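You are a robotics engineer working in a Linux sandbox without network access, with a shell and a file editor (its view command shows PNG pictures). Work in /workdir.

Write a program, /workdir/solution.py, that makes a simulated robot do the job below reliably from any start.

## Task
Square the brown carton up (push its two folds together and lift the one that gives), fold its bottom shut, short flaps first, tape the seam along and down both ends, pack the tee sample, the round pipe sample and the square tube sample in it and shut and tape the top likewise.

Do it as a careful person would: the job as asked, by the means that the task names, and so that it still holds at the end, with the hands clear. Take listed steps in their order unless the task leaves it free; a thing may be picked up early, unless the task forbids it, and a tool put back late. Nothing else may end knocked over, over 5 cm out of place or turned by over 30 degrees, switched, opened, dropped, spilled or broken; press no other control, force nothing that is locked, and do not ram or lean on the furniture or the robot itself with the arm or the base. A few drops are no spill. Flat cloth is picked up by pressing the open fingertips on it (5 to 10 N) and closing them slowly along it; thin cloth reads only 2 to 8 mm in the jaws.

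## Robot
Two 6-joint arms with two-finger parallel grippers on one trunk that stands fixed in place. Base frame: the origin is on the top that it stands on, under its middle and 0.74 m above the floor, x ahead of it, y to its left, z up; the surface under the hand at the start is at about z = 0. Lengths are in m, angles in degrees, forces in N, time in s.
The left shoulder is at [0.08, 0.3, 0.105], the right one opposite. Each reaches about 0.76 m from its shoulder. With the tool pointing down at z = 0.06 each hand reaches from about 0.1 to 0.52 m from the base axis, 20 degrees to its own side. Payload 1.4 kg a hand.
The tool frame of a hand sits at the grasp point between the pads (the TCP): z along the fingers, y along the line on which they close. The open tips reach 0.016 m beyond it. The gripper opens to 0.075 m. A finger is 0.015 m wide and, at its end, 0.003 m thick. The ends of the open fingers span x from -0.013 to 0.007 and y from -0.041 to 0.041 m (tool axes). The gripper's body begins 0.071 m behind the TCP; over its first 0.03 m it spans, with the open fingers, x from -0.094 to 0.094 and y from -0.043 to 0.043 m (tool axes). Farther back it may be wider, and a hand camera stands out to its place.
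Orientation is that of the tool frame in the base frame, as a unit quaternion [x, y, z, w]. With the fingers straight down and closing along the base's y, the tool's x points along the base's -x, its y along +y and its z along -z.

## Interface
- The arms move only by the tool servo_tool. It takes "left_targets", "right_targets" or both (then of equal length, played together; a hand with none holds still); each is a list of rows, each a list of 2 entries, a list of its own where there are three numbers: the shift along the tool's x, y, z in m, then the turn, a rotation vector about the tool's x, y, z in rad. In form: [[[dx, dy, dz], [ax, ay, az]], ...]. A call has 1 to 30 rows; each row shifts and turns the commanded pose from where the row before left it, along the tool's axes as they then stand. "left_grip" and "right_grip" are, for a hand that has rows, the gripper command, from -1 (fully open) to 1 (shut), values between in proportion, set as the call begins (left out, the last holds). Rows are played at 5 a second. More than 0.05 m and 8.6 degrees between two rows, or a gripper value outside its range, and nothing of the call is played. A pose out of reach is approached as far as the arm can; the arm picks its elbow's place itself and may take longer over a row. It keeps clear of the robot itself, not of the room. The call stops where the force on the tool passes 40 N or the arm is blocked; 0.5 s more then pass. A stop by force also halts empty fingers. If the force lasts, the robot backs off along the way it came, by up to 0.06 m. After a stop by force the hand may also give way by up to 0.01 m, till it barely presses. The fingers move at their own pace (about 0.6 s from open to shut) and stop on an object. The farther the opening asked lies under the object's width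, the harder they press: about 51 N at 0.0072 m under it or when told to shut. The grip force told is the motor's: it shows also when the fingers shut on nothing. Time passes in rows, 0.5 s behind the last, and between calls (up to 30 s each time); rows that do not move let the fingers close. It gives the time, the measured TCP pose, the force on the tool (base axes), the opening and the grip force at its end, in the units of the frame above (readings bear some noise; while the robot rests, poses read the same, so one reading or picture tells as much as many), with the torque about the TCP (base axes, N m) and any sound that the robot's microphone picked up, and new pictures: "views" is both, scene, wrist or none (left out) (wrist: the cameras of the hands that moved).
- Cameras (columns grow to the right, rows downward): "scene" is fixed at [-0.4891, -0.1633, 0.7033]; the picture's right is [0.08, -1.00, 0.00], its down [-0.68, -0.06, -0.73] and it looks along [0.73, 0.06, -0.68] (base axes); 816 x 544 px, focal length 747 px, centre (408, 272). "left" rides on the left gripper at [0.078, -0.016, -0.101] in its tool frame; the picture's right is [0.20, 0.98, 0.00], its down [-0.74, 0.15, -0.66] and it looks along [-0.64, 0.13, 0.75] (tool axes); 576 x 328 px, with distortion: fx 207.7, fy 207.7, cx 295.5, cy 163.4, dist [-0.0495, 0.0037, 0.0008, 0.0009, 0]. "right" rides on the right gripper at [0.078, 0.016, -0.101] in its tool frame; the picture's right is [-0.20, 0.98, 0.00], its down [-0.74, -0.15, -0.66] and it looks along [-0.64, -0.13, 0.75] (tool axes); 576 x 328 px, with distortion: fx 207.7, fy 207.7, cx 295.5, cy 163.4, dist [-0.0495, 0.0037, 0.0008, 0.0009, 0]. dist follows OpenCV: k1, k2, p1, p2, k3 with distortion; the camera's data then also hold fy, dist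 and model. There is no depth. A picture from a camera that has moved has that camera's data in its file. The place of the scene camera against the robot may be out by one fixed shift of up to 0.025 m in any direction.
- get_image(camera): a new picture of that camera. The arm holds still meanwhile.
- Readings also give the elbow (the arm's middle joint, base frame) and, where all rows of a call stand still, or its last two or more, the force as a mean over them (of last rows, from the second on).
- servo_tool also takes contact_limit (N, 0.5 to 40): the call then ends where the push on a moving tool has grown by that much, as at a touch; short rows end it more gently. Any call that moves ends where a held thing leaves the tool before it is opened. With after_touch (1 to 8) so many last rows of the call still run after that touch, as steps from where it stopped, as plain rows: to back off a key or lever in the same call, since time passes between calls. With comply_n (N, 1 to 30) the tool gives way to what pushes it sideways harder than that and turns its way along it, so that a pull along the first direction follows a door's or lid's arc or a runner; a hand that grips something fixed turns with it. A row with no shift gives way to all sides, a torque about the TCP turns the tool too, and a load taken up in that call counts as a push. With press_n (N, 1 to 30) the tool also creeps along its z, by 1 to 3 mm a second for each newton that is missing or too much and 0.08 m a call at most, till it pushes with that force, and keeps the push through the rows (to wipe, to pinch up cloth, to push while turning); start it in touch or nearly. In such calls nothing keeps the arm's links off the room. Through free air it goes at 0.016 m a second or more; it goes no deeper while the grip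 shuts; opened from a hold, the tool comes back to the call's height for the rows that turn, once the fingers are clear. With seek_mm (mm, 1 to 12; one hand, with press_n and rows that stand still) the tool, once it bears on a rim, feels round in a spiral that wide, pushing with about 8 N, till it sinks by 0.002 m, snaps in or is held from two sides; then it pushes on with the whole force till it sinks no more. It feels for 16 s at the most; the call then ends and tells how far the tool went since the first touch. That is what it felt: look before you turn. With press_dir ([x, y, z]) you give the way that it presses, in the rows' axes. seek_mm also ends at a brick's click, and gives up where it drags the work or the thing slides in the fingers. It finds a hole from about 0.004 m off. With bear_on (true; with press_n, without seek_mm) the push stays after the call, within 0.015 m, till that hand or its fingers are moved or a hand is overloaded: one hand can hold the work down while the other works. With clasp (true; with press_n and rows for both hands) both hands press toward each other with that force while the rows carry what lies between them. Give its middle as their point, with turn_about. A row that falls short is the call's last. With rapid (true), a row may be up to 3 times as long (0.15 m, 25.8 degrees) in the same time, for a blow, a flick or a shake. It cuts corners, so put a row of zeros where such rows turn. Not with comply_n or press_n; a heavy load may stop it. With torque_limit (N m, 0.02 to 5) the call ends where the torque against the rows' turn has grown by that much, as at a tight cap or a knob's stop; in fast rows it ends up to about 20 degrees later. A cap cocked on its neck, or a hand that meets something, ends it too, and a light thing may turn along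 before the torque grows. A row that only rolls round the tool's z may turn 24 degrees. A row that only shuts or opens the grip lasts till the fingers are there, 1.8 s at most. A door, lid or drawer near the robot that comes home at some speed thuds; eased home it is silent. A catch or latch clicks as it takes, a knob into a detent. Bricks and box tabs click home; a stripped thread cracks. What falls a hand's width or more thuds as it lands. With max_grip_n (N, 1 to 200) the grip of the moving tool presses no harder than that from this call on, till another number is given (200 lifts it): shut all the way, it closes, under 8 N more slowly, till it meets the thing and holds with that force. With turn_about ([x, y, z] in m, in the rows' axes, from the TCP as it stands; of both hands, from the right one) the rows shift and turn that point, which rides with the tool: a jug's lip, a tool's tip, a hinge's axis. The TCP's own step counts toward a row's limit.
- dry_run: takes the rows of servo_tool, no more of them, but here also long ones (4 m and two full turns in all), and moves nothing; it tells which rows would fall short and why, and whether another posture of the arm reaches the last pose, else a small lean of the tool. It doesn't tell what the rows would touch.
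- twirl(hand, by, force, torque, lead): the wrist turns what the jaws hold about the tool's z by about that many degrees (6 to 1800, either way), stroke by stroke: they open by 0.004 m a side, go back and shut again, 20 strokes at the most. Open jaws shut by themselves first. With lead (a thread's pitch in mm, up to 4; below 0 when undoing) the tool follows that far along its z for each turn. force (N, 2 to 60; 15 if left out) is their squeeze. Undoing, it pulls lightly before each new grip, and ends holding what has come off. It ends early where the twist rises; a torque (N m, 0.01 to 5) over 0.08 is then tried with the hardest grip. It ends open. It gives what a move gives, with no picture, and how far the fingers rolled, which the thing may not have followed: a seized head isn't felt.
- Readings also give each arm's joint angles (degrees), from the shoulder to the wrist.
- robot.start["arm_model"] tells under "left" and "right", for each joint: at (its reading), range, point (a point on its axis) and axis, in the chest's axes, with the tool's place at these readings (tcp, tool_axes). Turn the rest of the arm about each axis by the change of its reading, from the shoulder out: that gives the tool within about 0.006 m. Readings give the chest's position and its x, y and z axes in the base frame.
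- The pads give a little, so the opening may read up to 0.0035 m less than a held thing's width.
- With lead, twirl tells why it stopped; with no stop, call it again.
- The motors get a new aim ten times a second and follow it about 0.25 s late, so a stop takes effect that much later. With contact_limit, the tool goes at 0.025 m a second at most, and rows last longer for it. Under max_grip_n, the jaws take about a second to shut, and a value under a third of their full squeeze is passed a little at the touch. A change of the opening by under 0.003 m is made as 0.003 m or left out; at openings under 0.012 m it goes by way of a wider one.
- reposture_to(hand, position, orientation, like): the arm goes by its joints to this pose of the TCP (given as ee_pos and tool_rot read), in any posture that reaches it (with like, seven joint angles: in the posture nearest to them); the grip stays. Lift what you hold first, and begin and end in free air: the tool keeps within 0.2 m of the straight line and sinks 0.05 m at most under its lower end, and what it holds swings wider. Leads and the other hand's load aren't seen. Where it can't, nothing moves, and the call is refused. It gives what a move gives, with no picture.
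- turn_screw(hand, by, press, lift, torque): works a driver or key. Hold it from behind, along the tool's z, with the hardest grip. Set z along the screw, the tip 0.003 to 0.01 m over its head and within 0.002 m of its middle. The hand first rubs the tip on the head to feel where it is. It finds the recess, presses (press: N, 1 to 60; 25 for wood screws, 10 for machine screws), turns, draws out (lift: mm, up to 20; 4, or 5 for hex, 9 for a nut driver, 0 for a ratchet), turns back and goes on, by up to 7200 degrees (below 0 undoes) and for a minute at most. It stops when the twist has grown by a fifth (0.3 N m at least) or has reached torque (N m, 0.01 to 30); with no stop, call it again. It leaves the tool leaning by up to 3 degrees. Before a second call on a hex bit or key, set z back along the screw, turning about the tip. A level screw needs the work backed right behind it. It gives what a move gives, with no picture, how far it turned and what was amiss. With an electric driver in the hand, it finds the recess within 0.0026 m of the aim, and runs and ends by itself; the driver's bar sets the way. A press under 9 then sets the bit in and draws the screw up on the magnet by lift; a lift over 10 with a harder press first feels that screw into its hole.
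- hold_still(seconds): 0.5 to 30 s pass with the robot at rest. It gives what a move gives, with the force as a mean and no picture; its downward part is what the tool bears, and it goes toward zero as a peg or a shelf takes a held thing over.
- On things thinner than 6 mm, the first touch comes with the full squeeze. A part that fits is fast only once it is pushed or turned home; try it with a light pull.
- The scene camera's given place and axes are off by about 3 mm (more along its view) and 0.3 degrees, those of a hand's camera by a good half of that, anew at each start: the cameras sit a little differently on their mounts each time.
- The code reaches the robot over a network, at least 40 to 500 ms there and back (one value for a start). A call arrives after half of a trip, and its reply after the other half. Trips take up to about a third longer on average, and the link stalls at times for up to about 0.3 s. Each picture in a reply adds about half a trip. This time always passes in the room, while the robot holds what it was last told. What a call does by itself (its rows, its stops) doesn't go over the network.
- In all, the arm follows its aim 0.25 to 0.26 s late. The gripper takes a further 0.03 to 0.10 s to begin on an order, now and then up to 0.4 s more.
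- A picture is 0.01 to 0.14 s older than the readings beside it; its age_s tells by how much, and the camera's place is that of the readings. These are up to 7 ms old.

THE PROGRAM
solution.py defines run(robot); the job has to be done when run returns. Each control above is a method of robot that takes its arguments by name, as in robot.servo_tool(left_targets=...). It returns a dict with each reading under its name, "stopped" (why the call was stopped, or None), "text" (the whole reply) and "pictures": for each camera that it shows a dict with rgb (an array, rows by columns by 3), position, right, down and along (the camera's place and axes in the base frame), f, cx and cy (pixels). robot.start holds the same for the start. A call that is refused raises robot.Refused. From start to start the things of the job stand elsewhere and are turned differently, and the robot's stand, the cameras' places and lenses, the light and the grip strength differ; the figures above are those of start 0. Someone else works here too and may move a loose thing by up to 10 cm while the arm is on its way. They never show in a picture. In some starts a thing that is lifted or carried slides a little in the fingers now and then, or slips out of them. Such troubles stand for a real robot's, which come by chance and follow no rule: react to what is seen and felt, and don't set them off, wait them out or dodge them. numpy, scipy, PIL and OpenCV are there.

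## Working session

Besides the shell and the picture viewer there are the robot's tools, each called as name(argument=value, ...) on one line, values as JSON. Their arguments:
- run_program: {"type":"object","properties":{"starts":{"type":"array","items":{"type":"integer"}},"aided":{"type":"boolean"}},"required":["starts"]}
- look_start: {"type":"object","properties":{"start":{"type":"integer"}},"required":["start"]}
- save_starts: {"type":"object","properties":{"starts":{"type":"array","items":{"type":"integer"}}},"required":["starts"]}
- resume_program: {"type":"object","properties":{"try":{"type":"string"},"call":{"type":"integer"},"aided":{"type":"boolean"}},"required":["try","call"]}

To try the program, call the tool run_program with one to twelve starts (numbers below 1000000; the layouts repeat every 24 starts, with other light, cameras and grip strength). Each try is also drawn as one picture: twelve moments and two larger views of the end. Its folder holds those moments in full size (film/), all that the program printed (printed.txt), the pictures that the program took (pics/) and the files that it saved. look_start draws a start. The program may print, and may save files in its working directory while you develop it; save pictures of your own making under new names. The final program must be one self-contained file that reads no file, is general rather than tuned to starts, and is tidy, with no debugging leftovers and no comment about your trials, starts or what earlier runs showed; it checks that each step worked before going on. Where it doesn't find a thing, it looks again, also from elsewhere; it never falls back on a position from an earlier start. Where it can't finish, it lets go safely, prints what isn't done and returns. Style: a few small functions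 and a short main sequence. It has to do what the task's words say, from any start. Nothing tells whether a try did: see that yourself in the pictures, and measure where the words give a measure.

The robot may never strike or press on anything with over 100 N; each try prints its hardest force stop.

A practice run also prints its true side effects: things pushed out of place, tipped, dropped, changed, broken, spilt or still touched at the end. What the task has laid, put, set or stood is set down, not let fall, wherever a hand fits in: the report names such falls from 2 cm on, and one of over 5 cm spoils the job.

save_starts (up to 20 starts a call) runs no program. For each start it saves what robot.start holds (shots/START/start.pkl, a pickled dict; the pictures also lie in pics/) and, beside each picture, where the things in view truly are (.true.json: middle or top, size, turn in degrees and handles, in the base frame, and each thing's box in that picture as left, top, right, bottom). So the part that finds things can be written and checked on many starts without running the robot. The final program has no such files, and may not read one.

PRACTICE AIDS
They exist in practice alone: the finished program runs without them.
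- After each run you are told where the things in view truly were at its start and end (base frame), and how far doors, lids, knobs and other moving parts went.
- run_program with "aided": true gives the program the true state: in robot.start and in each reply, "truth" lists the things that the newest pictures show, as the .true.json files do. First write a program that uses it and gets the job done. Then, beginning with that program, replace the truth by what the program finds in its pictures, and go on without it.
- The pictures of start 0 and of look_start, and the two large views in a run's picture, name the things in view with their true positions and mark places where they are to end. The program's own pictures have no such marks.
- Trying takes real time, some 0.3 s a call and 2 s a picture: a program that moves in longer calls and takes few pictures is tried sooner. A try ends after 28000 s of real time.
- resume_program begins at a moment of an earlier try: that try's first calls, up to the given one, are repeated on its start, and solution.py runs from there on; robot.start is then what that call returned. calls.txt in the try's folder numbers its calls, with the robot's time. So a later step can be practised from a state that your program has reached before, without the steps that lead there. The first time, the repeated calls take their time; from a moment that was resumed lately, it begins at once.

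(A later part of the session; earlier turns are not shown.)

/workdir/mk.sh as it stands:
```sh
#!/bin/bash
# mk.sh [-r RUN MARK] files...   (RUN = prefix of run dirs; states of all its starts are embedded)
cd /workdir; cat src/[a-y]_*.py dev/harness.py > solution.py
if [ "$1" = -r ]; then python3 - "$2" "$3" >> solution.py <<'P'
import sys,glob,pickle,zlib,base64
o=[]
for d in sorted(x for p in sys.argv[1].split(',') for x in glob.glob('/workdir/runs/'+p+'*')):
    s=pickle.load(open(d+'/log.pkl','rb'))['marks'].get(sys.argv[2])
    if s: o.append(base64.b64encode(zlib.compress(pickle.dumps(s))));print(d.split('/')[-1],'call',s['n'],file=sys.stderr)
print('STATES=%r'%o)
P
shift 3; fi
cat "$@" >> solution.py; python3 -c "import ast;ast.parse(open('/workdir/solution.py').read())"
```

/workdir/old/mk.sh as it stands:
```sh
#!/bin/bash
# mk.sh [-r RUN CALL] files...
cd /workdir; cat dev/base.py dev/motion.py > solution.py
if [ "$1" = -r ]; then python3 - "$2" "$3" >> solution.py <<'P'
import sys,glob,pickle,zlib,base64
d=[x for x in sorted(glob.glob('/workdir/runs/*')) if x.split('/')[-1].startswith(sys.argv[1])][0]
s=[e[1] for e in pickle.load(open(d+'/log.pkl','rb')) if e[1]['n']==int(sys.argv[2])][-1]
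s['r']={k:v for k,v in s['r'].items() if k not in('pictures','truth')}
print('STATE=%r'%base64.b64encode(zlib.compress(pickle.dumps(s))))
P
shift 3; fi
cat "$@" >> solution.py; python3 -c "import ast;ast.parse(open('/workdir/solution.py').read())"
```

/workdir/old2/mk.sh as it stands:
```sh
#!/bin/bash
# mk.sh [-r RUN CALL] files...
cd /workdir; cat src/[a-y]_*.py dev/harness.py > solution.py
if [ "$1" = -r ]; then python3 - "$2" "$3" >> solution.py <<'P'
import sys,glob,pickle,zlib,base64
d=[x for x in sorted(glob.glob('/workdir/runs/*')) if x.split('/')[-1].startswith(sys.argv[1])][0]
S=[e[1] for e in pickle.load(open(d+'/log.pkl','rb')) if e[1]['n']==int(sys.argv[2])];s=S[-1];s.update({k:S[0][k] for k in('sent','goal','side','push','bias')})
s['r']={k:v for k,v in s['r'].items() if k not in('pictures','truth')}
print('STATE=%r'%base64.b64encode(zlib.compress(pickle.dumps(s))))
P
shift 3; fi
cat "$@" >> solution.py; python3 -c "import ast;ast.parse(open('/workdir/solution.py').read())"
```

```bash
cd /workdir && cat src/g_square.py src/h_flaps.py
```

```text
# ---------------------------------------------------------------- squaring the carton up and turning it over

# Where both arms can work on the carton: to open it, to tip it up, to fold its flaps and to tape it.
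OPENING, TIPPING = flat(.255, -.18, -56), flat(.312, -.255, -97)
FOLDING, TAPING = flat(.31, -.2, -50), flat(.325, -.21, -53)


def area(M, x0, x1, y0, y1):
    return box(M, (x0, y0, -1), (x1, y1, 1))


def turning_zone():
    """The part of the bench on which the open carton is turned about, with room for the right hand at its end."""
    poses = [lerp(OPENING, TIPPING, .5), TIPPING, FOLDING, TAPING]
    return [area(M, *sides) for M in poses for sides in ((-.12, .12, -.13, .13), (0, .2, -.07, .07))]


def fold(angle):
    """The fold that rises, in the frame of the lying carton."""
    return V(LONG, 0, WALL) + ry(-angle)[..., 0] * 2 * SHORT


def upright_tip(C, p, tilt, out=28, at=END):
    """Shut fingers with their flat toward -x, the hand leaning toward +x by tilt and toward -y by out."""
    return C @ T(p, ry(tilt) @ rx(out) @ pointing(0, 90, -90)) @ T(-at)


def anchor(C, z=0):
    return tip(C, (-.122, 0, z), -24, 56, -90)


PAW = V(.002, .0375, .016)      # the end of one of the open fingers


def astride(C, angle, up=0, off=0):
    """Open fingers astride the rising fold, one on the roof and one behind the wall."""
    behind = max(0, WALL / np.sin(rad(angle)) - .014 / np.tan(rad(angle))) + off
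    return upright_tip(C, fold(angle) + V(behind - .0728, 0, WALL + .001 + up), 14, 18, PAW)


def finger(C, x, y, head, pitch, z=.012):
    return tip(C, V(x, y, z), head, pitch, -90)


def drag(b, goal):
    """Slides the flat carton to the goal under a fingertip of each hand."""
    def room(h, *x):
        return b.fit(h, [finger(C, *x, z) for C in (b.carton.pose, goal) for z in (.01, .05)], ('carton', 'arm'))

    def plan():
        for h, usual in ((L, (-.06, .02, 0, 75)), (R, (.1, .03, 0, 98))):
            spots[h] = choose(lambda *x: room(h, *x), usual, (.04, .06, 40, 23), .02)
        return {h: finger(b.carton.pose, *spots[h], .05) for h in BASE}

    spots = {}
    approach(b, b.carton, plan, {L: 0, R: 0})
    C = b.carton.pose
    for h in BASE:
        b.goal[h] = b.touch(h, finger(C, *spots[h]))
        b.press(h, -4 * Z)
    paths = {h: [M @ inv(C) @ b.goal[h] for M in line(C, goal, .012, 3)] for h in BASE}
    b.push = {h: [(unit((paths[h][-1] - b.goal[h])[:3, 3]) * 2 - 4 * Z, END)] for h in BASE}
    b.follow(paths, .006, 3)
    b.relax(L, R)
    b.moves({h: shift(b.pose(h), Z * .04) for h in BASE})
    b.carton = see(b, b.carton.but(goal))


def push_folds(b, height):
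    """Pushes the two folds of the flat carton together and lifts the right one, which gives."""
    approach(b, b.carton, lambda: {L: anchor(b.carton.pose, .04),
                                   R: upright_tip(b.carton.pose, (.293, 0, .03), 28)}, {L: 0, R: 0})
    C = b.carton.pose
    u = C[:3, 0]
    b.move(L, anchor(C, .02))
    b.settle(L)
    b.goal[L] = b.touch(L, anchor(C, .004))
    for force in (7, 14):
        b.press(L, -force * Z)
    z = xf(b.touch(R, upright_tip(C, (.293, 0, 0), 28)), END)[2] + height
    b.move(R, upright_tip(C, (.293, 0, z + .006), 28))
    b.move(R, upright_tip(C, (.28, 0, z), 28))
    b.settle(R)
    C = C @ T(X * -.004)                                 # it slides up to the left finger
    b.move(R, upright_tip(C, (.25, 0, z), 28), .005)
    for angle, force in ((2, 5), (2, 10), (2, 16), (2, 22), (2, 28), (5, 28), (8, 28), (11, 26), (15, 24), (20, 20),
                         (28, 16), (38, 12), (50, 9), (62, 7), (76, 5), (90, 4)):
        b.push = {L: [(u * force * .8 - Z * max(14, force * .7), END)],
                  R: [(C[:3, :3] @ unit(V(-LONG, 0, WALL) - fold(angle)) * force, END)]}
        p = fold(angle) - fold(2) + V(.25 + .01 * min(1, (angle - 2) / 30), 0, z)
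        b.play({R: line(b.goal[R], upright_tip(C, p, np.clip(32 - .6 * angle, -3, 28)), .006), L: [b.goal[L]] * 2})
        if angle == 2 and xf(inv(C) @ b.pose(R), END)[0] < .238:       # it has passed over the fold
            break
    b.hold(20 if angle > 2 else 1)
    b.relax(R)
    if angle > 2:
        b.play({R: [upright_tip(C, fold(a) + V(.0003 * (90 - a), 0, 0), -3) for a in range(86, 14, -4)]})
    b.nudge(R, u * .02 + Z * .03)
    b.relax(L)
    b.nudge(L, Z * .03 - u * .01)
    b.carton = see(b, *[b.carton.but(angle=a) for a in (40, 25, 55, 2)])


def lean_over(b):
    """Leans the half open carton over to the other side and holds it there, so that it springs back to square."""
    approach(b, b.carton, lambda: {L: anchor(b.carton.pose @ T(-X * .004), .03),
                                   R: eased(astride(b.carton.pose, b.carton.x[3], .035, .015))}, {L: 0, R: .075})
    C, now = b.carton.pose, b.carton.x[3]
    u = C[:3, 0]

    def lean(steps):
        for a, along, down in steps:
            if a > now:
                b.push[R] = [(-u * along, PAW * (1, -1, 1)), (-Z * down, PAW)]
                b.move(R, astride(C, a), .008)

    b.move(L, anchor(C, .02))
    b.settle(L)
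    b.goal[L] = b.touch(L, anchor(C, .004))
    b.press(L, -7 * Z)
    b.move(R, astride(C, now, .008, .012), .008)
    b.settle(R)
    b.move(R, astride(C, now, -.003, .012), .004)
    C = C @ T(X * -.004)
    lean([(now + 5, 2, 0), (55, 3, 0), (70, 3, 0), (82, 4, 1), (89, 4, 3), (92, 3, 10), (94, 2, 19)])
    b.relax(L)
    b.nudge(L, (Z - u) * .02)
    note(b, b.carton.but(angle=93))
    withdraw(b, L)
    lean([(102, 0, 16), (115, 0, 9), (130, 0, 5), (138, 0, 4)])
    b.hold(30)
    b.hold(25)
    b.relax(R)
    b.play({R: [astride(C, a, .005 + (134 - a) * .0001) for a in range(134, 84, -4)]})
    b.move(R, eased(shift(b.goal[R], u * .03 + Z * .006)))
    b.move(R, eased(shift(b.goal[R], u * .085)))
    b.carton = see(b, *[b.carton.but(angle=a) for a in (90, 75, 55)])


def square_up(b):
    for height in (.009, .008, .011, .009, .007):
        for _ in range(3):
            if b.carton.x[3] < 12 and (V(*dist(b.carton.pose, OPENING)) > (.015, 5)).any():
                drag(b, OPENING)
        if b.carton.x[3] < 12:
            push_folds(b, height)
    for _ in range(3):
        if 12 < b.carton.x[3] < 78:
            lean_over(b)
    if not 78 <= b.carton.x[3] < 102:
        raise Trouble('the carton is not square')


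SIDE = {L: -1, R: 1}
PINS = {L: (2, 8, -40), R: (135, 30, -170)}  # how the fingers usually point at the end walls


def pin(h, F, off, *angles):
    """A fingertip on an end wall; F lies midway between the two walls."""
    return tip(F, X * SIDE[h] * (LONG + WALL + .001 + off), *angles)


def pin_room(b, h, way, angles, skip):
    """How well a hand that points so fits on the end wall all along the way, with only its tip touching."""
    poses = [pin(h, way[0], .025, *angles)] + [pin(h, F, 0, *angles) for F in way]
    return np.minimum(b.fit(h, poses, skip, force=way[0][..., :3, 0] * -6 * SIDE[h]),
                      skim(h, pointing(*angles), X * SIDE[h]) / 800)


def clasp(b, course, force):
    """Holds the carton between a fingertip on each end wall, and takes their middle through the frames of course()."""
    def plan():
        way = course()
        for h, usual in PINS.items():
            angles[h] = choose(lambda *x: pin_room(b, h, way, x, ('carton', 'arm')), usual, (45, 40, 180), .02)
        print('#pins', {h: (I(a), round(float(pin_room(b, h, way, a, ('carton', 'arm'))), 3)) for h, a in angles.items()})
        return {h: pin(h, way[0], .025, *angles[h]) for h in BASE}

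    angles = {}
    approach(b, b.carton, plan, {L: 0, R: 0})
    way = course()
    b.moves({h: pin(h, way[0], .015, *angles[h]) for h in BASE})
    b.settle(L, R)
    b.moves({h: pin(h, way[0], 0, *angles[h]) for h in BASE}, .008)
    for F, G in zip([way[0]] + way, way):
        b.push = {h: [(-SIDE[h] * G[:3, 0] * force, END)] for h in BASE}
        b.play({h: [pin(h, M, 0, *angles[h]) for M in line(F, G, .008, 2) + [G] * 2] for h in BASE})
        b.say('pin', L, R)
        if norm(xf(b.pose(L), END) - xf(b.pose(R), END)) < 2 * LONG - .02:
            break
    b.relax(L, R)
    b.hold(2)
    b.moves({h: pin(h, G, .025, *angles[h]) for h in BASE}, .008)


def slide(b, goal, within=(.012, 4)):
    """Slides the open carton to the goal. The fingers press a little aslant, so that it stays square."""
    def course():
        c = b.carton
        F = T(Z * max(c.height - .02, .07), rz((c.x[3] - 90) / 3)) if c.height else T(ry(-c.x[3])[:, 0] * .05, ry(-3))
        return [M @ F for M in (c.pose, lerp(c.pose, aim, .5), aim)]

    aim = goal
    for _ in range(3):
        if (V(*dist(b.carton.pose, goal)) > within).any():
            clasp(b, course, 3.5 if b.samples else 8)
            b.carton = see(b, b.carton.but(goal))
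            if (V(*dist(b.carton.pose, aim)) < (.025, 10)).all():
                aim = lerp(goal, aim @ inv(b.carton.pose) @ goal, .7)


def nip(C, angle, slant, x, off=0):
    """Jaws on the near edge of the lying carton's roof, coming in aslant from the left."""
    return C @ T(fold(angle) + V(x - LONG, -.107 - off, WALL / 2), rz(-slant) @ frame(Y, -X)) @ T(Z * -off)


def tipped(C, angle, height):
    """The frame of the lying carton when it is tipped away from the robot, to stand with its middle at this height."""
    return C @ T(Z * (height * np.sin(rad(angle)) + .079 * np.cos(rad(angle))), rx(-angle)) @ T(Z * -.079)


def tipping(start, goal, height, angles):
    return [shift(tipped(lerp(start, goal, (a / 90) ** 2), a, height), Z * min(a / 1500, .009)) for a in angles]


def nip_room(b, way, slant, x):
    poses = [nip(way[0], 90, slant, x, .028)] + [nip(C, 90, slant, x) for C in way]
    corner = xf(inv(nip(T(), 90, slant, x)), (-.112, -.1215, .156))[..., 0]
    return np.minimum(b.fit(L, poses, ['carton'], .04), corner - .001)


def stand_up(b, goal, height):
    """Takes the lying carton by its near flap and stands it at the goal. One that is not yet taped is set square."""
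    def plan():
        way = tipping(b.carton.pose, goal, height, (0, 30, 65, 90))
        grasp[:] = choose(lambda *x: nip_room(b, way, *x), (58, -.04), (20, .06), .02)
        print('#nip', I(grasp * (1, 1000)), round(float(nip_room(b, way, *grasp)), 3))
        return {L: nip(b.carton.pose, b.carton.x[3], *grasp, .03)}

    grasp = np.zeros(2)
    withdraw(b, R)
    approach(b, b.carton, plan, {L: .04})
    c = b.carton
    b.move(L, plan()[L])
    b.settle(L)
    b.move(L, nip(c.pose, c.x[3], *grasp), .01)
    b.settle(L)
    b.grip(L, 1)
    b.say('nip', L)
    if height == BOTTOM_UP:
        b.press(L, Z * -2.5)
        b.follow({L: [nip(c.pose, a, *grasp) for a in np.arange(c.x[3], 108, 2)]}, .01, 2)
        b.relax(L)
        b.play({L: [nip(c.pose, a, *grasp) for a in range(106, 90, -2)]})
    b.push[L] = [(Z * 1.2, Z * .09)]
    b.play({L: [nip(C, 92, *grasp) for C in tipping(c.pose, goal, height, range(2, 91, 2))]})
    b.settle(L)
    b.say('over', L)
    b.relax(L)
    b.nudge(L, Z * -.012, .003)
    b.say('down', L)
    b.grip(L, jaws(.03))
    b.move(L, nip(tipped(goal, 90, height), 92, *grasp, .03), .01)
    b.carton = see(b, c.but(goal, 88, 0 * SHUT, lower=SHUT * (height == UPRIGHT), height=height), c, c.but(goal))


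def tip_up(b, goal, height):
    for _ in range(3):
        if b.carton.height == LYING:
            slide(b, TIPPING)
            stand_up(b, goal, height)
    if b.carton.height != height:
        raise Trouble('the carton does not stand')


def turn_bottom_up(b):
    tip_up(b, FOLDING, BOTTOM_UP)


def turned(c):
    """What may become of the carton that is turned off its open top."""
    return [c.but(angle=90, upper=upper, lower=SHUT - upper, height=height)
            for upper, height in ((SHUT, LYING), (0 * SHUT, UPRIGHT), (SHUT, BOTTOM_UP))]


def turn_upright(b):
    """Lifts the carton by two points off its middle, so that it swings round, lays it down and stands it up."""
    def course():
        way = (0, .162), (0, .162), (0, .138), (-.02, .12), (-.03, .106)
        return [b.carton.pose @ T((0, -.037, .105))] + [place @ T((0, *p)) for p in way]

    place = FOLDING @ flat(-.012, .01, -8)
    set_aside(b, b.gun, turning_zone())
    for _ in range(3):
        if b.carton.height == BOTTOM_UP:
            clasp(b, course, 8)
            b.carton = see(b, *turned(b.carton.but(place)))
    tip_up(b, TAPING, UPRIGHT)
    slide(b, TAPING)


# ---------------------------------------------------------------- folding the flaps

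RIGHT, FAR, LEFT, NEAR = range(4)


def spot(c, i, angle, reach=.057, along=0):
    """A frame on the outside of upper flap i (or of its wall): x out of the card, z away from the hinge."""
    return c.poses(c.x)[i] @ T(V(WALL / 2, 0, HINGE[i]), ry(-angle)) @ T((WALL / 2, along, reach))


def poke(c, F, off, angles, at=END):
    """The tool pose that has this point of the fingers over the spot F."""
    return T(xf(F, X * off), c.pose[:3, :3] @ pointing(*angles)) @ T(-at)


def finger_way(b, h, i, end, along, usual, span, gap=0, other=None):
    """Gives the pose of a finger on flap i for any angle, such that the hand clears the flaps on either side."""
    c, start = b.carton, b.carton.x[4 + i]
    beside = [part for k, part in enumerate(c.solids(c.x)) if (k - i) % 2 and k % 4 != LEFT]

    def pose(angle, off, x):
        return poke(c, spot(c, i, angle, .057 + 2 * off * (gap > 0), along), off, x, END + Y * gap / 2)

    def room(*x):
        poses = [pose(start, .02, x)] + [pose(a, 0, x) for a in np.linspace(start, end, 4)]
        gaps = [b.apart(h, ik(h, M)[0], [other], 0) + .015 for M in poses[2:] if other is not None]
        return np.min(gaps + [b.fit(h, poses, ('carton', 'arm'), gap, beside),
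                              skim(h, poses[0][..., :3, :3], spot(c, i, end)[:3, 0]) / 800 + .02], 0)

    best = choose(room, usual, span, .015)
    print('#way', h, I(best), round(float(room(*best)), 3))
    return lambda angle, off=0: pose(angle, off, best)


STANCE = {LEFT: ((0, 12, 0), (2, 25, 2), .06), RIGHT: ((135, 25, 0), (45, 40, 150), 0),
          NEAR: ((90, 42, 0), (45, 40, 150), 0)}      # of a hand that backs up a wall: angles, their span, opening


def backstop(b, h, i, along, others):
    """Gives the pose of the fingertips by wall i, clear of the other hand at these poses."""
    c, (usual, span, gap) = b.carton, STANCE[i]
    F = spot(c, i, 0, -.016, along)

    def room(*x):
        poses = [poke(c, F, off, x) for off in (0, .02)]
        return np.min([b.fit(h, poses, ('carton', 'arm'), gap, force=-7 * F[:3, 0]),
                       b.apart(h, ik(h, poses[0])[0], others, 0), skim(h, poses[0][..., :3, :3], F[:3, 0]) / 800], 0)

    best = choose(room, usual, span, .015)
    print('#stop', h, I(best), round(float(room(*best)), 3))
    return lambda off: poke(c, F, off, best)


def sprung(angle):
    """Where a flap comes to rest that has been held at this angle."""
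    return .78 * angle - 25


def bend(b, h, i, way, end, force, answer, firm, gap=0):
    """Folds flap i under a finger and holds it till the crease has set.

    The other hand meets the force with answer; the hands in firm keep their places against it."""
    c, other, start = b.carton, OTHER[h], b.carton.x[4 + i]
    b.move(h, way(start, .004), .008)
    b.settle(h)
    c.x[4 + i] = max(start, sprung(end))
    angles = np.linspace(start, end, int((end - start) / 14) + 2)
    for a, z in zip(angles, angles[1:]):
        F = -spot(c, i, min(z, 120))[:3, 0] * force * min(1, .45 + (z - start) / 55)
        b.push = {h: [(F, END + Y * gap / 2)], other: [(answer(F), END)]}
        b.follow({h: [way(k) for k in np.linspace(a, z, 4)[1:]], **{k: [b.goal[k]] for k in firm}}, .006, 2)
    for _ in range(2):
        b.hold(28)
    b.say('held', h, other)
    b.relax(h, *firm)
    free = sprung(end) - 10
    b.play({h: [way(a) for a in np.arange(end, free, -4)] + [way(free, .015)], other: [b.goal[other]]})


def check_flap(b, i, end):
    """Looks whether flap i has stayed folded. Where a long one has not, the short ones have been in its way."""
    c = b.carton
    angles = (sprung(end) + 4, 25, 3) if i in (FAR, NEAR) else (sprung(end) + 2, 3)
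    b.carton = see(b, *[c.folded(i, a) for a in angles]).but()
    if b.carton.x[4 + i] < sprung(end) - 15:             # the hands may have hidden it
        for h in BASE:
            withdraw(b, h)
        b.carton = see(b, *[c.folded(i, a) for a in angles]).but()
    if i in (FAR, NEAR) and b.carton.x[4 + i] < 30:
        b.carton.x[[4 + LEFT, 4 + RIGHT]] = 75
    elif dist(c.pose, b.carton.pose)[0] > .025:         # the carton has given way instead
        b.carton.x[4 + i] = min(b.carton.x[4 + i], 75)


def fold_against(b, h, i, wall, end, force, along, usual, span, gap=0):
    """Folds flap i with one hand while a fingertip of the other backs the carton up at this wall."""
    other, start = OTHER[h], b.carton.x[4 + i]

    def plan():
        way = finger_way(b, h, i, end, along, usual, span, gap)
        stop = backstop(b, other, wall, -along, [way(a) for a in np.linspace(start, end, 4)])
        ways[:] = way, stop
        return {other: stop(.02), h: way(start, .02)}

    ways = []
    approach(b, b.carton, plan, {h: gap, other: STANCE[wall][2]})
    bring(b, plan())
    b.settle(L, R)
    (way, stop), out = ways, spot(b.carton, wall, 0)[:3, 0]
    b.move(other, stop(.001), .008)
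    bend(b, h, i, way, end, force, lambda F: -out * .8 * max(0, F @ out), [other], gap)
    b.move(other, stop(.02), .01)
    if h == L and i == LEFT:                             # the hand hides that flap
        withdraw(b, L)
    check_flap(b, i, end)


def by_far_flap(c, back):
    """Jaws on the left edge of the far flap while that still stands up."""
    return poke(c, spot(c, FAR, c.x[4 + FAR], .022, .083 + back), -WALL / 2, (0, 30, 0))


def fold_pinched(b, i, end, force, usual, span):
    """The right hand folds flap i while the left one holds the carton by its far flap."""
    def plan():
        ways[:] = [finger_way(b, R, i, end, .02, usual, span, other=by_far_flap(b.carton, 0))]
        return {L: by_far_flap(b.carton, .045), R: ways[0](b.carton.x[4 + i], .02)}

    ways = []
    approach(b, b.carton, plan, {L: .04, R: 0})
    bring(b, plan())
    b.settle(L, R)
    b.move(L, by_far_flap(b.carton, 0), .01)
    b.settle(L)
    b.grip(L, 1)
    b.say('pinch', L)
    if b.gap(L) < .0012:
        raise Trouble('the far flap was missed')
    bend(b, R, i, ways[0], end, force, lambda F: F * (-.8, -.8, 0), [L])
    b.grip(L, jaws(.035))
    b.move(L, by_far_flap(b.carton, .045), .01)
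    check_flap(b, i, end)


def on_top(c, x, y, z, head, pitch, roll=0):
    """Fingers on the shut flaps."""
    return tip(c.pose, V(x, y, c.height + HINGE[FAR] + WALL / 2 + .003 + z), head, pitch, roll)


def fold_held(b, i, end, force, usual, span):
    """The right hand folds flap i while the left one holds the carton down by its far flap."""
    def holding(z):
        return on_top(b.carton, -.04, .033, z, 0, 48 - 170 * z)

    def plan():
        ways[:] = [finger_way(b, R, i, end, .012, usual, span, other=holding(0))]
        return {L: holding(.065), R: ways[0](b.carton.x[4 + i], .02)}

    ways = []
    approach(b, b.carton, plan, {L: 0, R: 0})
    bring(b, plan())
    b.settle(L, R)
    b.move(R, ways[0](b.carton.x[4 + i]), .008)
    for z, push in ((.035, 0), (.02, 4), (.008, 8), (0, 11)):
        b.push[L] = [(-Z * push, END)]
        b.move(L, holding(z), .005)
    b.bear(L, -Z * 17)
    b.say('down', L)
    if (b.goal[L] - b.pose(L))[2, 3] > .025:
        raise Trouble('the left hand has slipped off the carton')
    bend(b, R, i, ways[0], end, force, lambda F: F * (-.6, -.6, 0) - 16 * Z, [])
    b.relax(L)
    b.move(L, holding(.065), .006)
    check_flap(b, i, end)


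def fold_free(b, i, end, force, usual, span):
    """The right hand folds flap i of a carton that its load holds in place."""
    def plan():
        ways[:] = [finger_way(b, R, i, end, 0, usual, span)]
        return {R: ways[0](b.carton.x[4 + i], .02)}

    ways = []
    withdraw(b, L)
    approach(b, b.carton, plan, {R: 0})
    bring(b, plan())
    b.settle(R)
    bend(b, R, i, ways[0], end, force, lambda F: 0 * F, [])
    b.relax(L)
    check_flap(b, i, end)


def shut(b):
    """Folds the upper flaps in. The short ones go first, and well past flat, since they spring back."""
    for _ in range(14):
        flaps, loaded = b.carton.x[4:], b.carton.height == UPRIGHT
        if flaps[RIGHT] > 35:
            slide(b, TAPING if loaded else FOLDING, (.025, 7))
        if flaps[RIGHT] < 35:
            fold_against(b, R, RIGHT, LEFT, 120, 7, 0, (20, 70, 0), (50, 15, 180))
        elif flaps[LEFT] < 35:
            fold_against(b, L, LEFT, RIGHT, 98, 6.5, 0, (0, 62, 0), (20, 15, 20))
        elif flaps[LEFT] < 85 and loaded:
            fold_free(b, LEFT, 152, 7, (107, 76, 90), (60, 25, 180))
        elif flaps[LEFT] < 85:
            fold_against(b, R, LEFT, LEFT, 152, 7, 0, (107, 76, 90), (60, 25, 180))
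        elif flaps[RIGHT] < 85 and loaded:
            fold_free(b, RIGHT, 155, 7, (20, 70, 0), (50, 15, 180))
        elif flaps[RIGHT] < 85:
            fold_pinched(b, RIGHT, 155, 7, (20, 70, 0), (50, 15, 180))
        elif flaps[FAR] < 38:
            fold_against(b, L, FAR, NEAR, 92, 10, .03, (0, 40, 0), (10, 22, 10), .04)
        elif flaps[NEAR] < 38:
            fold_held(b, NEAR, 92, 10, (75, 38, 0), (40, 30, 150))
        else:
            return
    raise Trouble('the flaps do not stay folded')
```

```bash
cd /workdir; for i in $(seq 1 56); do if pgrep -f dev/mock.py >/dev/null; then sleep 10; else break; fi; done; cat /tmp/mm_out.txt
```

```text
START 7 190s: ! reach right (1,71,14,88,-56,-48) -12.5 3 4; TROUBLE #809 the right hand cannot reach there ['tidy:2381', 'slide:1671', 'clasp:1658', 'moves:652', 'play:2567', 'play:624', 'aims:613', 'leads:23']; ! reach right (1,71,14,88,-56,-48) -12.5 3 4; TROUBLE #822 the right hand cannot reach there ['tidy:2381', 'slide:1671', 'clasp:1658', 'moves:652', 'play:2567', 'play:624', 'aims:613', 'leads:23']; ! reach right (1,71,14,88,-56,-48) -12.5 3 4; TROUBLE #835 the right hand cannot reach there ['tidy:2381', 'slide:1671', 'clasp:1658', 'moves:652', 'play:2567', 'play:624', 'aims:613', 'leads:23']; ! reach right (1,71,14,88,-56,-48) -12.5 3 4; TROUBLE #848 the right hand cannot reach there ['tidy:2381', 'slide:1671', 'clasp:1658', 'moves:652', 'play:2567', 'play:624', 'aims:613', 'leads:23']; Not done: putting things back (the right hand cannot reach there).;
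START 23 184s: TROUBLE #31 no free way for the left hand ['make_room:2355', 'draw_near:2279', 'pick:1381', 'approach:1278', 'bring:1239', 'withdraw:1230', 'travel:803', 'set_out:818']; ! reach right (-1,58,41,89,-36,107) -1.0 3 4; The carton is packed and taped.;
START 2 167s: ! reach right (-1,66,25,93,-37,109) -5.4 3 4; TROUBLE #824 the right hand cannot reach there ['tidy:2381', 'slide:1671', 'clasp:1658', 'moves:652', 'play:2567', 'play:624', 'aims:613', 'leads:23']; ! reach right (-1,66,25,93,-37,109) -5.4 3 4; TROUBLE #836 the right hand cannot reach there ['tidy:2381', 'slide:1671', 'clasp:1658', 'moves:652', 'play:2567', 'play:624', 'aims:613', 'leads:23']; ! reach right (-1,66,25,93,-37,109) -5.4 3 4; TROUBLE #848 the right hand cannot reach there ['tidy:2381', 'slide:1671', 'clasp:1658', 'moves:652', 'play:2567', 'play:624', 'aims:613', 'leads:23']; ! reach right (-1,66,25,93,-37,109) -5.4 3 4; TROUBLE #860 the right hand cannot reach there ['tidy:2381', 'slide:1671', 'clasp:1658', 'moves:652', 'play:2567', 'play:624', 'aims:613', 'leads:23']; Not done: putting things back (the right hand cannot reach there).;
START 14 162s: The carton is packed and taped.;
```

```bash
cd /workdir; grep -n "leaflet\|#pins\|== s1[12]" /tmp/m1.txt | cut -c1-150 | awk 'NR<=60' | grep -v "^.*find leaflet [0-9]v 0.[3-9].*err (-\?[0-9],-\?[0-9])" | head -50; grep -n "leaflet\|#pins" runs/098_start31/printed.txt runs/098_start26/printed.txt| grep -v find | cut -c1-150
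```

```text
4:  #leaflet left 0 (109,-607,-72,182,18) 0.023
11:  == leaflet @27 t55 
28:  #pins {'left': ('(-12,31,-105)', 0.021), 'right': ('(141,39,-315)', 0.012)}
67:  #pins {'left': ('(2,8,-40)', 0.024), 'right': ('(128,30,-179)', 0.012)}
186:  #pins {'left': ('(2,8,-40)', 0.028), 'right': ('(129,36,-183)', 0.005)}
193:  #pins {'left': ('(4,14,-56)', 0.02), 'right': ('(148,53,-148)', 0.011)}
374:  == s11 @801 t1340 
375:  #pins {'left': ('(2,8,-40)', 0.023), 'right': ('(131,34,-327)', 0.01)}
381:  #pins {'left': ('(2,8,-40)', 0.023), 'right': ('(131,34,-327)', 0.01)}
387:  #pins {'left': ('(2,8,-40)', 0.023), 'right': ('(131,34,-327)', 0.01)}
393:  #pins {'left': ('(2,8,-40)', 0.023), 'right': ('(131,34,-327)', 0.01)}
404:  #leaflet left 0 (80,-623,-77,171,11) 0.02
411:  == leaflet @27 t66 
418:  == leaflet @42 t79 
441:  #pins {'left': ('(-10,32,-105)', 0.022), 'right': ('(145,44,-149)', 0.018)}
480:  #pins {'left': ('(2,8,-40)', 0.024), 'right': ('(128,31,-176)', 0.012)}
600:  #pins {'left': ('(2,8,-40)', 0.028), 'right': ('(125,31,-181)', 0.01)}
607:  #pins {'left': ('(4,14,-56)', 0.02), 'right': ('(141,43,-154)', 0.016)}
784:  == s11 @834 t1430 
785:  #pins {'left': ('(2,8,-40)', 0.023), 'right': ('(144,53,-149)', 0.009)}
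790:  #leaflet left 0 (330,-350,-60,130,15) -0.075
806:  == s12 @864 t1487 
runs/098_start31/printed.txt:13:== leaflet @32 t70 W2.0 C(156,-198,6)(-45,0,0)
runs/098_start31/printed.txt:37:#pins {'left': ('(31,46,-66)', 0.008), 'right': ('(135,30,-170)', 0.021)}
runs/098_start31/printed.txt:93:#pins {'left': ('(4,8,-47)', 0.02), 'right': ('(126,33,-176)', 0.01)}
runs/098_start31/printed.txt:160:#pins {'left': ('(2,8,-40)', 0.028), 'right': ('(124,35,-168)', 0.007)}
runs/098_start31/printed.txt:169:#pins {'left': ('(33,23,-34)', 0.02), 'right': ('(136,30,-168)', 0.021)}
runs/098_start26/printed.txt:13:#leaflet left 14 (461,47,-42,111,23) 0.021
runs/098_start26/printed.txt:25:== leaflet @58 t114 W2.0 C(176,-221,6)(-48,0,0)
runs/098_start26/printed.txt:60:#pins {'left': ('(-10,25,-25)', 0.015), 'right': ('(136,30,-169)', 0.021)}
runs/098_start26/printed.txt:115:#pins {'left': ('(2,8,-40)', 0.038), 'right': ('(124,31,-172)', 0.008)}
runs/098_start26/printed.txt:181:#pins {'left': ('(2,8,-40)', 0.032), 'right': ('(123,34,-175)', 0.006)}
runs/098_start26/printed.txt:190:#pins {'left': ('(9,23,-40)', 0.021), 'right': ('(136,30,-168)', 0.02)}
runs/098_start26/printed.txt:342:#leaflet left 0 (355,51,-25,133,18) 0.024
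runs/098_start26/printed.txt:347:#1371 NOT FOUND leaflet 3v
```

```bash
cd /workdir; cat dev/mock.py
```

```text
# kinematic stand-in: catches crashes, reach and self-collision before a real run.  mock.py START[,START..] [v]
import sys,io,contextlib,os,json;os.chdir('/tmp')
G={'__name__':'sol','MOCK':1};exec(open('/workdir/solution.py').read(),G);globals().update({k:v for k,v in G.items() if k!='__name__'})
LAYOUT=pickle.load(open('/workdir/dev/layouts.pkl','rb'))
class Mock:
    class Refused(Exception): pass
    def __init__(s,k):
        s.start=pickle.load(open(f'/workdir/shots/{k%24}/start.pkl','rb'));s.pics=s.start['pictures']
        s.cmd={h:T(s.start[h+'_ee_pos'],Rotation.from_quat(s.start[h+'_tool_rot']).as_matrix()) for h in BASE}
        if 'STATES' in G:
            st=[pickle.loads(zlib.decompress(base64.b64decode(x))) for x in G['STATES']];st=min(st,key=lambda a:norm(a['leaflet'][2]['x'][:2]-LAYOUT[k%24]['leaflet'][:2]));s.cmd=st['sent'];s.start=dict(st['r'],pictures=s.pics)
        s.r=dict(s.start,text='',stopped=None)
    def servo_tool(s,views=None,**a):
        s.r=r=dict(s.r)
        for h in BASE:
            for d,w in a.get(h+'_targets',[]): s.cmd[h]=s.cmd[h]@T(d,rot(w))
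            M=s.cmd[h];r[h+'_ee_pos']=M[:3,3];r[h+'_tool_rot']=Rotation.from_matrix(M[:3,:3]).as_quat()
            if h+'_grip' in a: r[h+'_finger_gap']=.0375*(1-a[h+'_grip'])
        r['time']+=.5+.2*max(len(a.get(h+'_targets',[])) for h in BASE);return r
    def get_image(s,camera): return {'pictures':s.pics}
_leads=Bot.leads
def leads(s,h,path):
    q,a=_leads(s,h,path);c=s.own_room(h,q+a).min()
    if c<-.012: print(f'! guard #{s.n}',h,round(c,3))
    return q,a*0
Mock.dry_run=lambda s,**a:{'text':''}
Bot.leads=leads;Bot.look=lambda s,*c:[];Bot.view=lambda s,*c:None;Dev.view=Bot.view;Dev.snap=lambda s:dict.fromkeys(('n','seen','r','goal','fix','push'))
def touch(s,h,goal,*a,**k): s.move(h,goal);return goal
Bot.touch=touch
def find(b,ts,views,*a,**k):
    t=ts[0]
    if not hasattr(t,'share'): t.x[:3]=LAYOUT[K%24][t.name]
    t.share=1;b.solids[t.name]=t.solids(t.x);return t
G['find']=find
if os.path.exists('/workdir/dev/mock_more.py'): exec(open('/workdir/dev/mock_more.py').read())
for K in eval(sys.argv[1]+','):
    o=io.StringIO();t0=time.time()
    with contextlib.redirect_stdout(o): G['run'](Mock(K))
    print('START',K,f'{time.time()-t0:.0f}s')
    for l in o.getvalue().split('\n'):
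        if l.strip() and (l[0] not in '#=' or len(sys.argv)>2): print(' ',l[:200])
```

```bash
cd /workdir; sed -i "s/^G\['find'\]=find$/G['find']=find;G['find_leaflet']=lambda b,v:find(b,[b.leaflet],v)/" dev/mock.py; ./mk.sh dev/j0.py; rm -rf /tmp/src_100; cp -r src /tmp/src_100; tail -3 solution.py
```

```text
def identify(b,p,views):
    k=_identify(b,p,views);print('#ID',I(p*1000),*[f'{t.share:.2f}' for t in k],I(max(k,key=lambda t:t.share).x*MM));return k
OOPS=6;LAST=99
```

run_program(starts=[48,30,39,42,71,58,59,57,62,67,49,61], aided=true)

```text
start 48: the program ran to its end; ended at 2214 s after 1372 calls; force stops 0; side effects: none; picture: runs/099_start48/film.png
truly, at the start (base frame, m): brown carton middle [0.103, -0.145, 0.002], turned -45.0 degrees; tee sample middle [0.693, -0.204, 0.018], turned -148.0 degrees; brown carton inside top [0.071, -0.176, 0.079], turned -45.0 degrees; round pipe sample middle [0.582, -0.17, 0.019], turned -133.0 degrees; square tube sample middle [0.753, -0.38, 0.015], turned 40.0 degrees; red tape gun middle [0.401, -0.41, 0.029], turned 50.0 degrees; brown carton back top flap middle [0.271, -0.188, 0.011], turned to 0.0 degrees (shut 90.0, open 0.0); brown carton back wall middle [0.209, -0.251, 0.011], turned to 178.0 degrees (shut 90.0, open 0.0); brown carton back bottom flap middle [0.146, -0.314, 0.011], turned to 0.0 degrees (shut 90.0, open 0.0); leaflet middle [0.404, 0.041, 0.133], turned -44.0 degrees; brown carton front top flap middle [0.165, -0.082, 0.002], turned to 0.0 degrees (shut 90.0, open 0.0); insulating tape middle [0.697, -0.477, 0.01], turned -51.0 degrees; brown carton left top flap middle [0.138, -0.06, 0.008], turned to 0.0 degrees (shut 90.0, open 0.0); brown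 carton left wall middle [0.078, -0.12, 0.008], turned to 2.0 degrees (shut 90.0, open 0.0); brown carton front bottom flap middle [0.04, -0.208, 0.002], turned to 0.0 degrees (shut 90.0, open 0.0); brown carton left bottom flap middle [0.018, -0.18, 0.008], turned to 0.0 degrees (shut 90.0, open 0.0)
truly, at the end (base frame, m): brown carton middle [0.381, -0.158, 0.052], turned -54.0 degrees; brown carton back top flap middle [0.291, -0.231, 0.103], turned to 90.2 degrees (shut 90.0, open 0.0); brown carton right top flap middle [0.363, -0.267, 0.095], turned to 97.0 degrees (shut 90.0, open 0.0); brown carton back wall middle [0.26, -0.254, 0.052], turned to 92.5 degrees (shut 90.0, open 0.0); red tape gun middle [0.393, -0.411, 0.029], turned 49.0 degrees; brown carton left top flap middle [0.278, -0.145, 0.097], turned to 93.2 degrees (shut 90.0, open 0.0); brown carton left wall middle [0.255, -0.116, 0.052], turned to 87.5 degrees (shut 90.0, open 0.0); brown carton front top flap middle [0.35, -0.181, 0.103], turned to 90.4 degrees (shut 90.0, open 0.0); leaflet middle [0.405, 0.043, 0.133], turned -45.0 degrees
truly, parts that move: brown carton back top flap turns from 90 (shut) to 0 (open) degrees: 0 at the start, -1.3 to 90.5 on the way, 90.2 at the end; brown carton back wall turns from 90 (shut) to 0 (open) degrees: 178 at the start, 45 to 178 on the way, 92.5 at the end; brown carton back bottom flap turns from 90 (shut) to 0 (open) degrees: 0 at the start, -1.7 to 90.6 on the way, 90 at the end; brown carton front top flap turns from 90 (shut) to 0 (open) degrees: 0 at the start, -1.7 to 90.4 on the way, 90.4 at the end; brown carton left top flap turns from 90 (shut) to 0 (open) degrees: 0 at the start, 0 to 153.7 on the way, 93.2 at the end; brown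 carton left wall turns from 90 (shut) to 0 (open) degrees: 2 at the start, 2 to 135 on the way, 87.5 at the end; brown carton front bottom flap turns from 90 (shut) to 0 (open) degrees: 0 at the start, -1.3 to 90.6 on the way, 90 at the end; brown carton left bottom flap turns from 90 (shut) to 0 (open) degrees: 0 at the start, 0 to 157.2 on the way, 89.7 at the end

start 30: the program ran to its end; ended at 2152 s after 1385 calls; force stops 0; side effects: none; picture: runs/099_start30/film.png
truly, at the start (base frame, m): brown carton middle [0.122, -0.18, 0.002], turned -42.0 degrees; tee sample middle [0.618, -0.309, 0.018], turned 47.0 degrees; brown carton inside top [0.092, -0.213, 0.079], turned -42.0 degrees; round pipe sample middle [0.369, -0.138, 0.019], turned 59.0 degrees; square tube sample middle [0.687, -0.201, 0.015], turned 175.0 degrees; red tape gun middle [0.401, -0.41, 0.029], turned 50.0 degrees; brown carton back top flap middle [0.293, -0.215, 0.011], turned to 0.0 degrees (shut 90.0, open 0.0); brown carton back wall middle [0.233, -0.28, 0.011], turned to 178.0 degrees (shut 90.0, open 0.0); brown carton back bottom flap middle [0.173, -0.346, 0.011], turned to 0.0 degrees (shut 90.0, open 0.0); brown carton front top flap middle [0.182, -0.114, 0.002], turned to 0.0 degrees (shut 90.0, open 0.0); leaflet middle [0.39, 0.06, 0.133], turned -39.0 degrees; brown carton left top flap middle [0.153, -0.093, 0.008], turned to 0.0 degrees (shut 90.0, open 0.0); brown carton left wall middle [0.096, -0.156, 0.008], turned to 2.0 degrees (shut 90.0, open 0.0); brown carton front bottom flap middle [0.062, -0.245, 0.002], turned to 0.0 degrees (shut 90.0, open 0.0); insulating tape middle [0.697, -0.477, 0.01], turned -51.0 degrees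; brown carton left bottom flap middle [0.039, -0.219, 0.008], turned to 0.0 degrees (shut 90.0, open 0.0)
truly, at the end (base frame, m): brown carton middle [0.378, -0.162, 0.052], turned -51.0 degrees; brown carton back top flap middle [0.293, -0.239, 0.103], turned to 90.1 degrees (shut 90.0, open 0.0); brown carton back wall middle [0.263, -0.263, 0.052], turned to 92.5 degrees (shut 90.0, open 0.0); brown carton left top flap middle [0.276, -0.154, 0.098], turned to 91.9 degrees (shut 90.0, open 0.0); leaflet middle [0.391, 0.062, 0.133], turned -39.0 degrees; brown carton left wall middle [0.25, -0.126, 0.052], turned to 87.5 degrees (shut 90.0, open 0.0); red tape gun middle [0.405, -0.421, 0.029], turned 46.0 degrees; brown carton front top flap middle [0.349, -0.186, 0.103], turned to 90.3 degrees (shut 90.0, open 0.0)
truly, parts that move: brown carton back top flap turns from 90 (shut) to 0 (open) degrees: 0 at the start, -0.9 to 90.5 on the way, 90.1 at the end; brown carton back wall turns from 90 (shut) to 0 (open) degrees: 178 at the start, 45 to 178 on the way, 92.5 at the end; brown carton back bottom flap turns from 90 (shut) to 0 (open) degrees: 0 at the start, -1.6 to 90.6 on the way, 90 at the end; brown carton front top flap turns from 90 (shut) to 0 (open) degrees: 0 at the start, -1.4 to 90.4 on the way, 90.3 at the end; brown carton left top flap turns from 90 (shut) to 0 (open) degrees: 0 at the start, 0 to 151.6 on the way, 91.9 at the end; brown carton left wall turns from 90 (shut) to 0 (open) degrees: 2 at the start, 2 to 135 on the way, 87.5 at the end; brown carton front bottom flap turns from 90 (shut) to 0 (open) degrees: 0 at the start, -0.1 to 90.5 on the way, 90 at the end; brown carton left bottom flap turns from 90 (shut) to 0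 (open) degrees: 0 at the start, 0 to 155.1 on the way, 89.7 at the end

start 39: the program ran to its end; ended at 2127 s after 1465 calls; force stops 0; side effects: none; picture: runs/099_start39/film.png
truly, at the start (base frame, m): tee sample middle [0.76, -0.236, 0.018], turned 112.0 degrees; brown carton inside top [0.137, -0.212, 0.079], turned -45.0 degrees; round pipe sample middle [0.609, -0.534, 0.019], turned 117.0 degrees; square tube sample middle [0.749, -0.355, 0.015], turned -9.0 degrees; brown carton right top flap middle [0.36, -0.252, 0.004], turned to -0.0 degrees (shut 90.0, open 0.0); brown carton back top flap middle [0.338, -0.224, 0.011], turned to 0.0 degrees (shut 90.0, open 0.0); brown carton right wall middle [0.3, -0.312, 0.004], turned to 2.0 degrees (shut 90.0, open 0.0); brown carton back wall middle [0.275, -0.287, 0.011], turned to 178.0 degrees (shut 90.0, open 0.0); red tape gun middle [0.471, -0.48, 0.029], turned 50.0 degrees; brown carton right bottom flap middle [0.239, -0.372, 0.004], turned to -0.0 degrees (shut 90.0, open 0.0); brown carton back bottom flap middle [0.212, -0.35, 0.011], turned to 0.0 degrees (shut 90.0, open 0.0); leaflet middle [0.512, -0.06, 0.133], turned -39.0 degrees; brown carton front top flap middle [0.232, -0.118, 0.002], turned to 0.0 degrees (shut 90.0, open 0.0); brown carton left top flap middle [0.205, -0.096, 0.008], turned to 0.0 degrees (shut 90.0, open 0.0); brown carton left wall middle [0.144, -0.156, 0.008], turned to 2.0 degrees (shut 90.0, open 0.0); brown carton front bottom flap middle [0.106, -0.243, 0.002], turned to 0.0 degrees (shut 90.0, open 0.0)
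truly, at the end (base frame, m): brown carton middle [0.379, -0.163, 0.052], turned -54.0 degrees; brown carton back top flap middle [0.289, -0.236, 0.103], turned to 90.3 degrees (shut 90.0, open 0.0); brown carton right top flap middle [0.361, -0.271, 0.096], turned to 95.2 degrees (shut 90.0, open 0.0); brown carton back wall middle [0.258, -0.258, 0.052], turned to 92.5 degrees (shut 90.0, open 0.0); brown carton right wall middle [0.384, -0.301, 0.052], turned to 87.5 degrees (shut 90.0, open 0.0); brown carton left wall middle [0.253, -0.12, 0.052], turned to 87.5 degrees (shut 90.0, open 0.0); brown carton front top flap middle [0.348, -0.186, 0.103], turned to 90.4 degrees (shut 90.0, open 0.0); red tape gun middle [0.466, -0.478, 0.029], turned 49.0 degrees
truly, parts that move: brown carton right top flap turns from 90 (shut) to 0 (open) degrees: -0 at the start, -0 to 156.9 on the way, 95.2 at the end; brown carton back top flap turns from 90 (shut) to 0 (open) degrees: 0 at the start, -0.8 to 90.5 on the way, 90.3 at the end; brown carton right wall turns from 90 (shut) to 0 (open) degrees: 2 at the start, 2 to 135 on the way, 87.5 at the end; brown carton back wall turns from 90 (shut) to 0 (open) degrees: 178 at the start, 45 to 178 on the way, 92.5 at the end; brown carton right bottom flap turns from 90 (shut) to 0 (open) degrees: -0 at the start, -0 to 155.7 on the way, 89.7 at the end; brown carton back bottom flap turns from 90 (shut) to 0 (open) degrees: 0 at the start, -0.9 to 90.6 on the way, 90 at the end; brown carton front top flap turns from 90 (shut) to 0 (open) degrees: 0 at the start, -1.7 to 90.4 on the way, 90.4 at the end; brown carton left top flap turns from 90 (shut) to 0 (open) degrees: 0 at the start, 0 to 153.9 on the way, 93.3 at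 the end

start 42: the program ran to its end; ended at 2096 s after 1415 calls; force stops 0; side effects: none; picture: runs/099_start42/film.png
truly, at the start (base frame, m): brown carton middle [0.103, -0.145, 0.002], turned -45.0 degrees; tee sample middle [0.685, -0.22, 0.018], turned -121.0 degrees; brown carton inside top [0.071, -0.176, 0.079], turned -45.0 degrees; round pipe sample middle [0.556, -0.192, 0.019], turned -145.0 degrees; square tube sample middle [0.817, -0.386, 0.015], turned 170.0 degrees; red tape gun middle [0.401, -0.41, 0.029], turned 50.0 degrees; brown carton back top flap middle [0.271, -0.188, 0.011], turned to 0.0 degrees (shut 90.0, open 0.0); brown carton back wall middle [0.209, -0.251, 0.011], turned to 178.0 degrees (shut 90.0, open 0.0); brown carton back bottom flap middle [0.146, -0.314, 0.011], turned to 0.0 degrees (shut 90.0, open 0.0); leaflet middle [0.404, 0.045, 0.133], turned -45.0 degrees; brown carton front top flap middle [0.165, -0.082, 0.002], turned to 0.0 degrees (shut 90.0, open 0.0); brown carton left top flap middle [0.138, -0.06, 0.008], turned to 0.0 degrees (shut 90.0, open 0.0); insulating tape middle [0.697, -0.477, 0.01], turned -51.0 degrees; brown carton left wall middle [0.078, -0.12, 0.008], turned to 2.0 degrees (shut 90.0, open 0.0); brown carton front bottom flap middle [0.04, -0.208, 0.002], turned to 0.0 degrees (shut 90.0, open 0.0); brown carton left bottom flap middle [0.018, -0.18, 0.008], turned to 0.0 degrees (shut 90.0, open 0.0)
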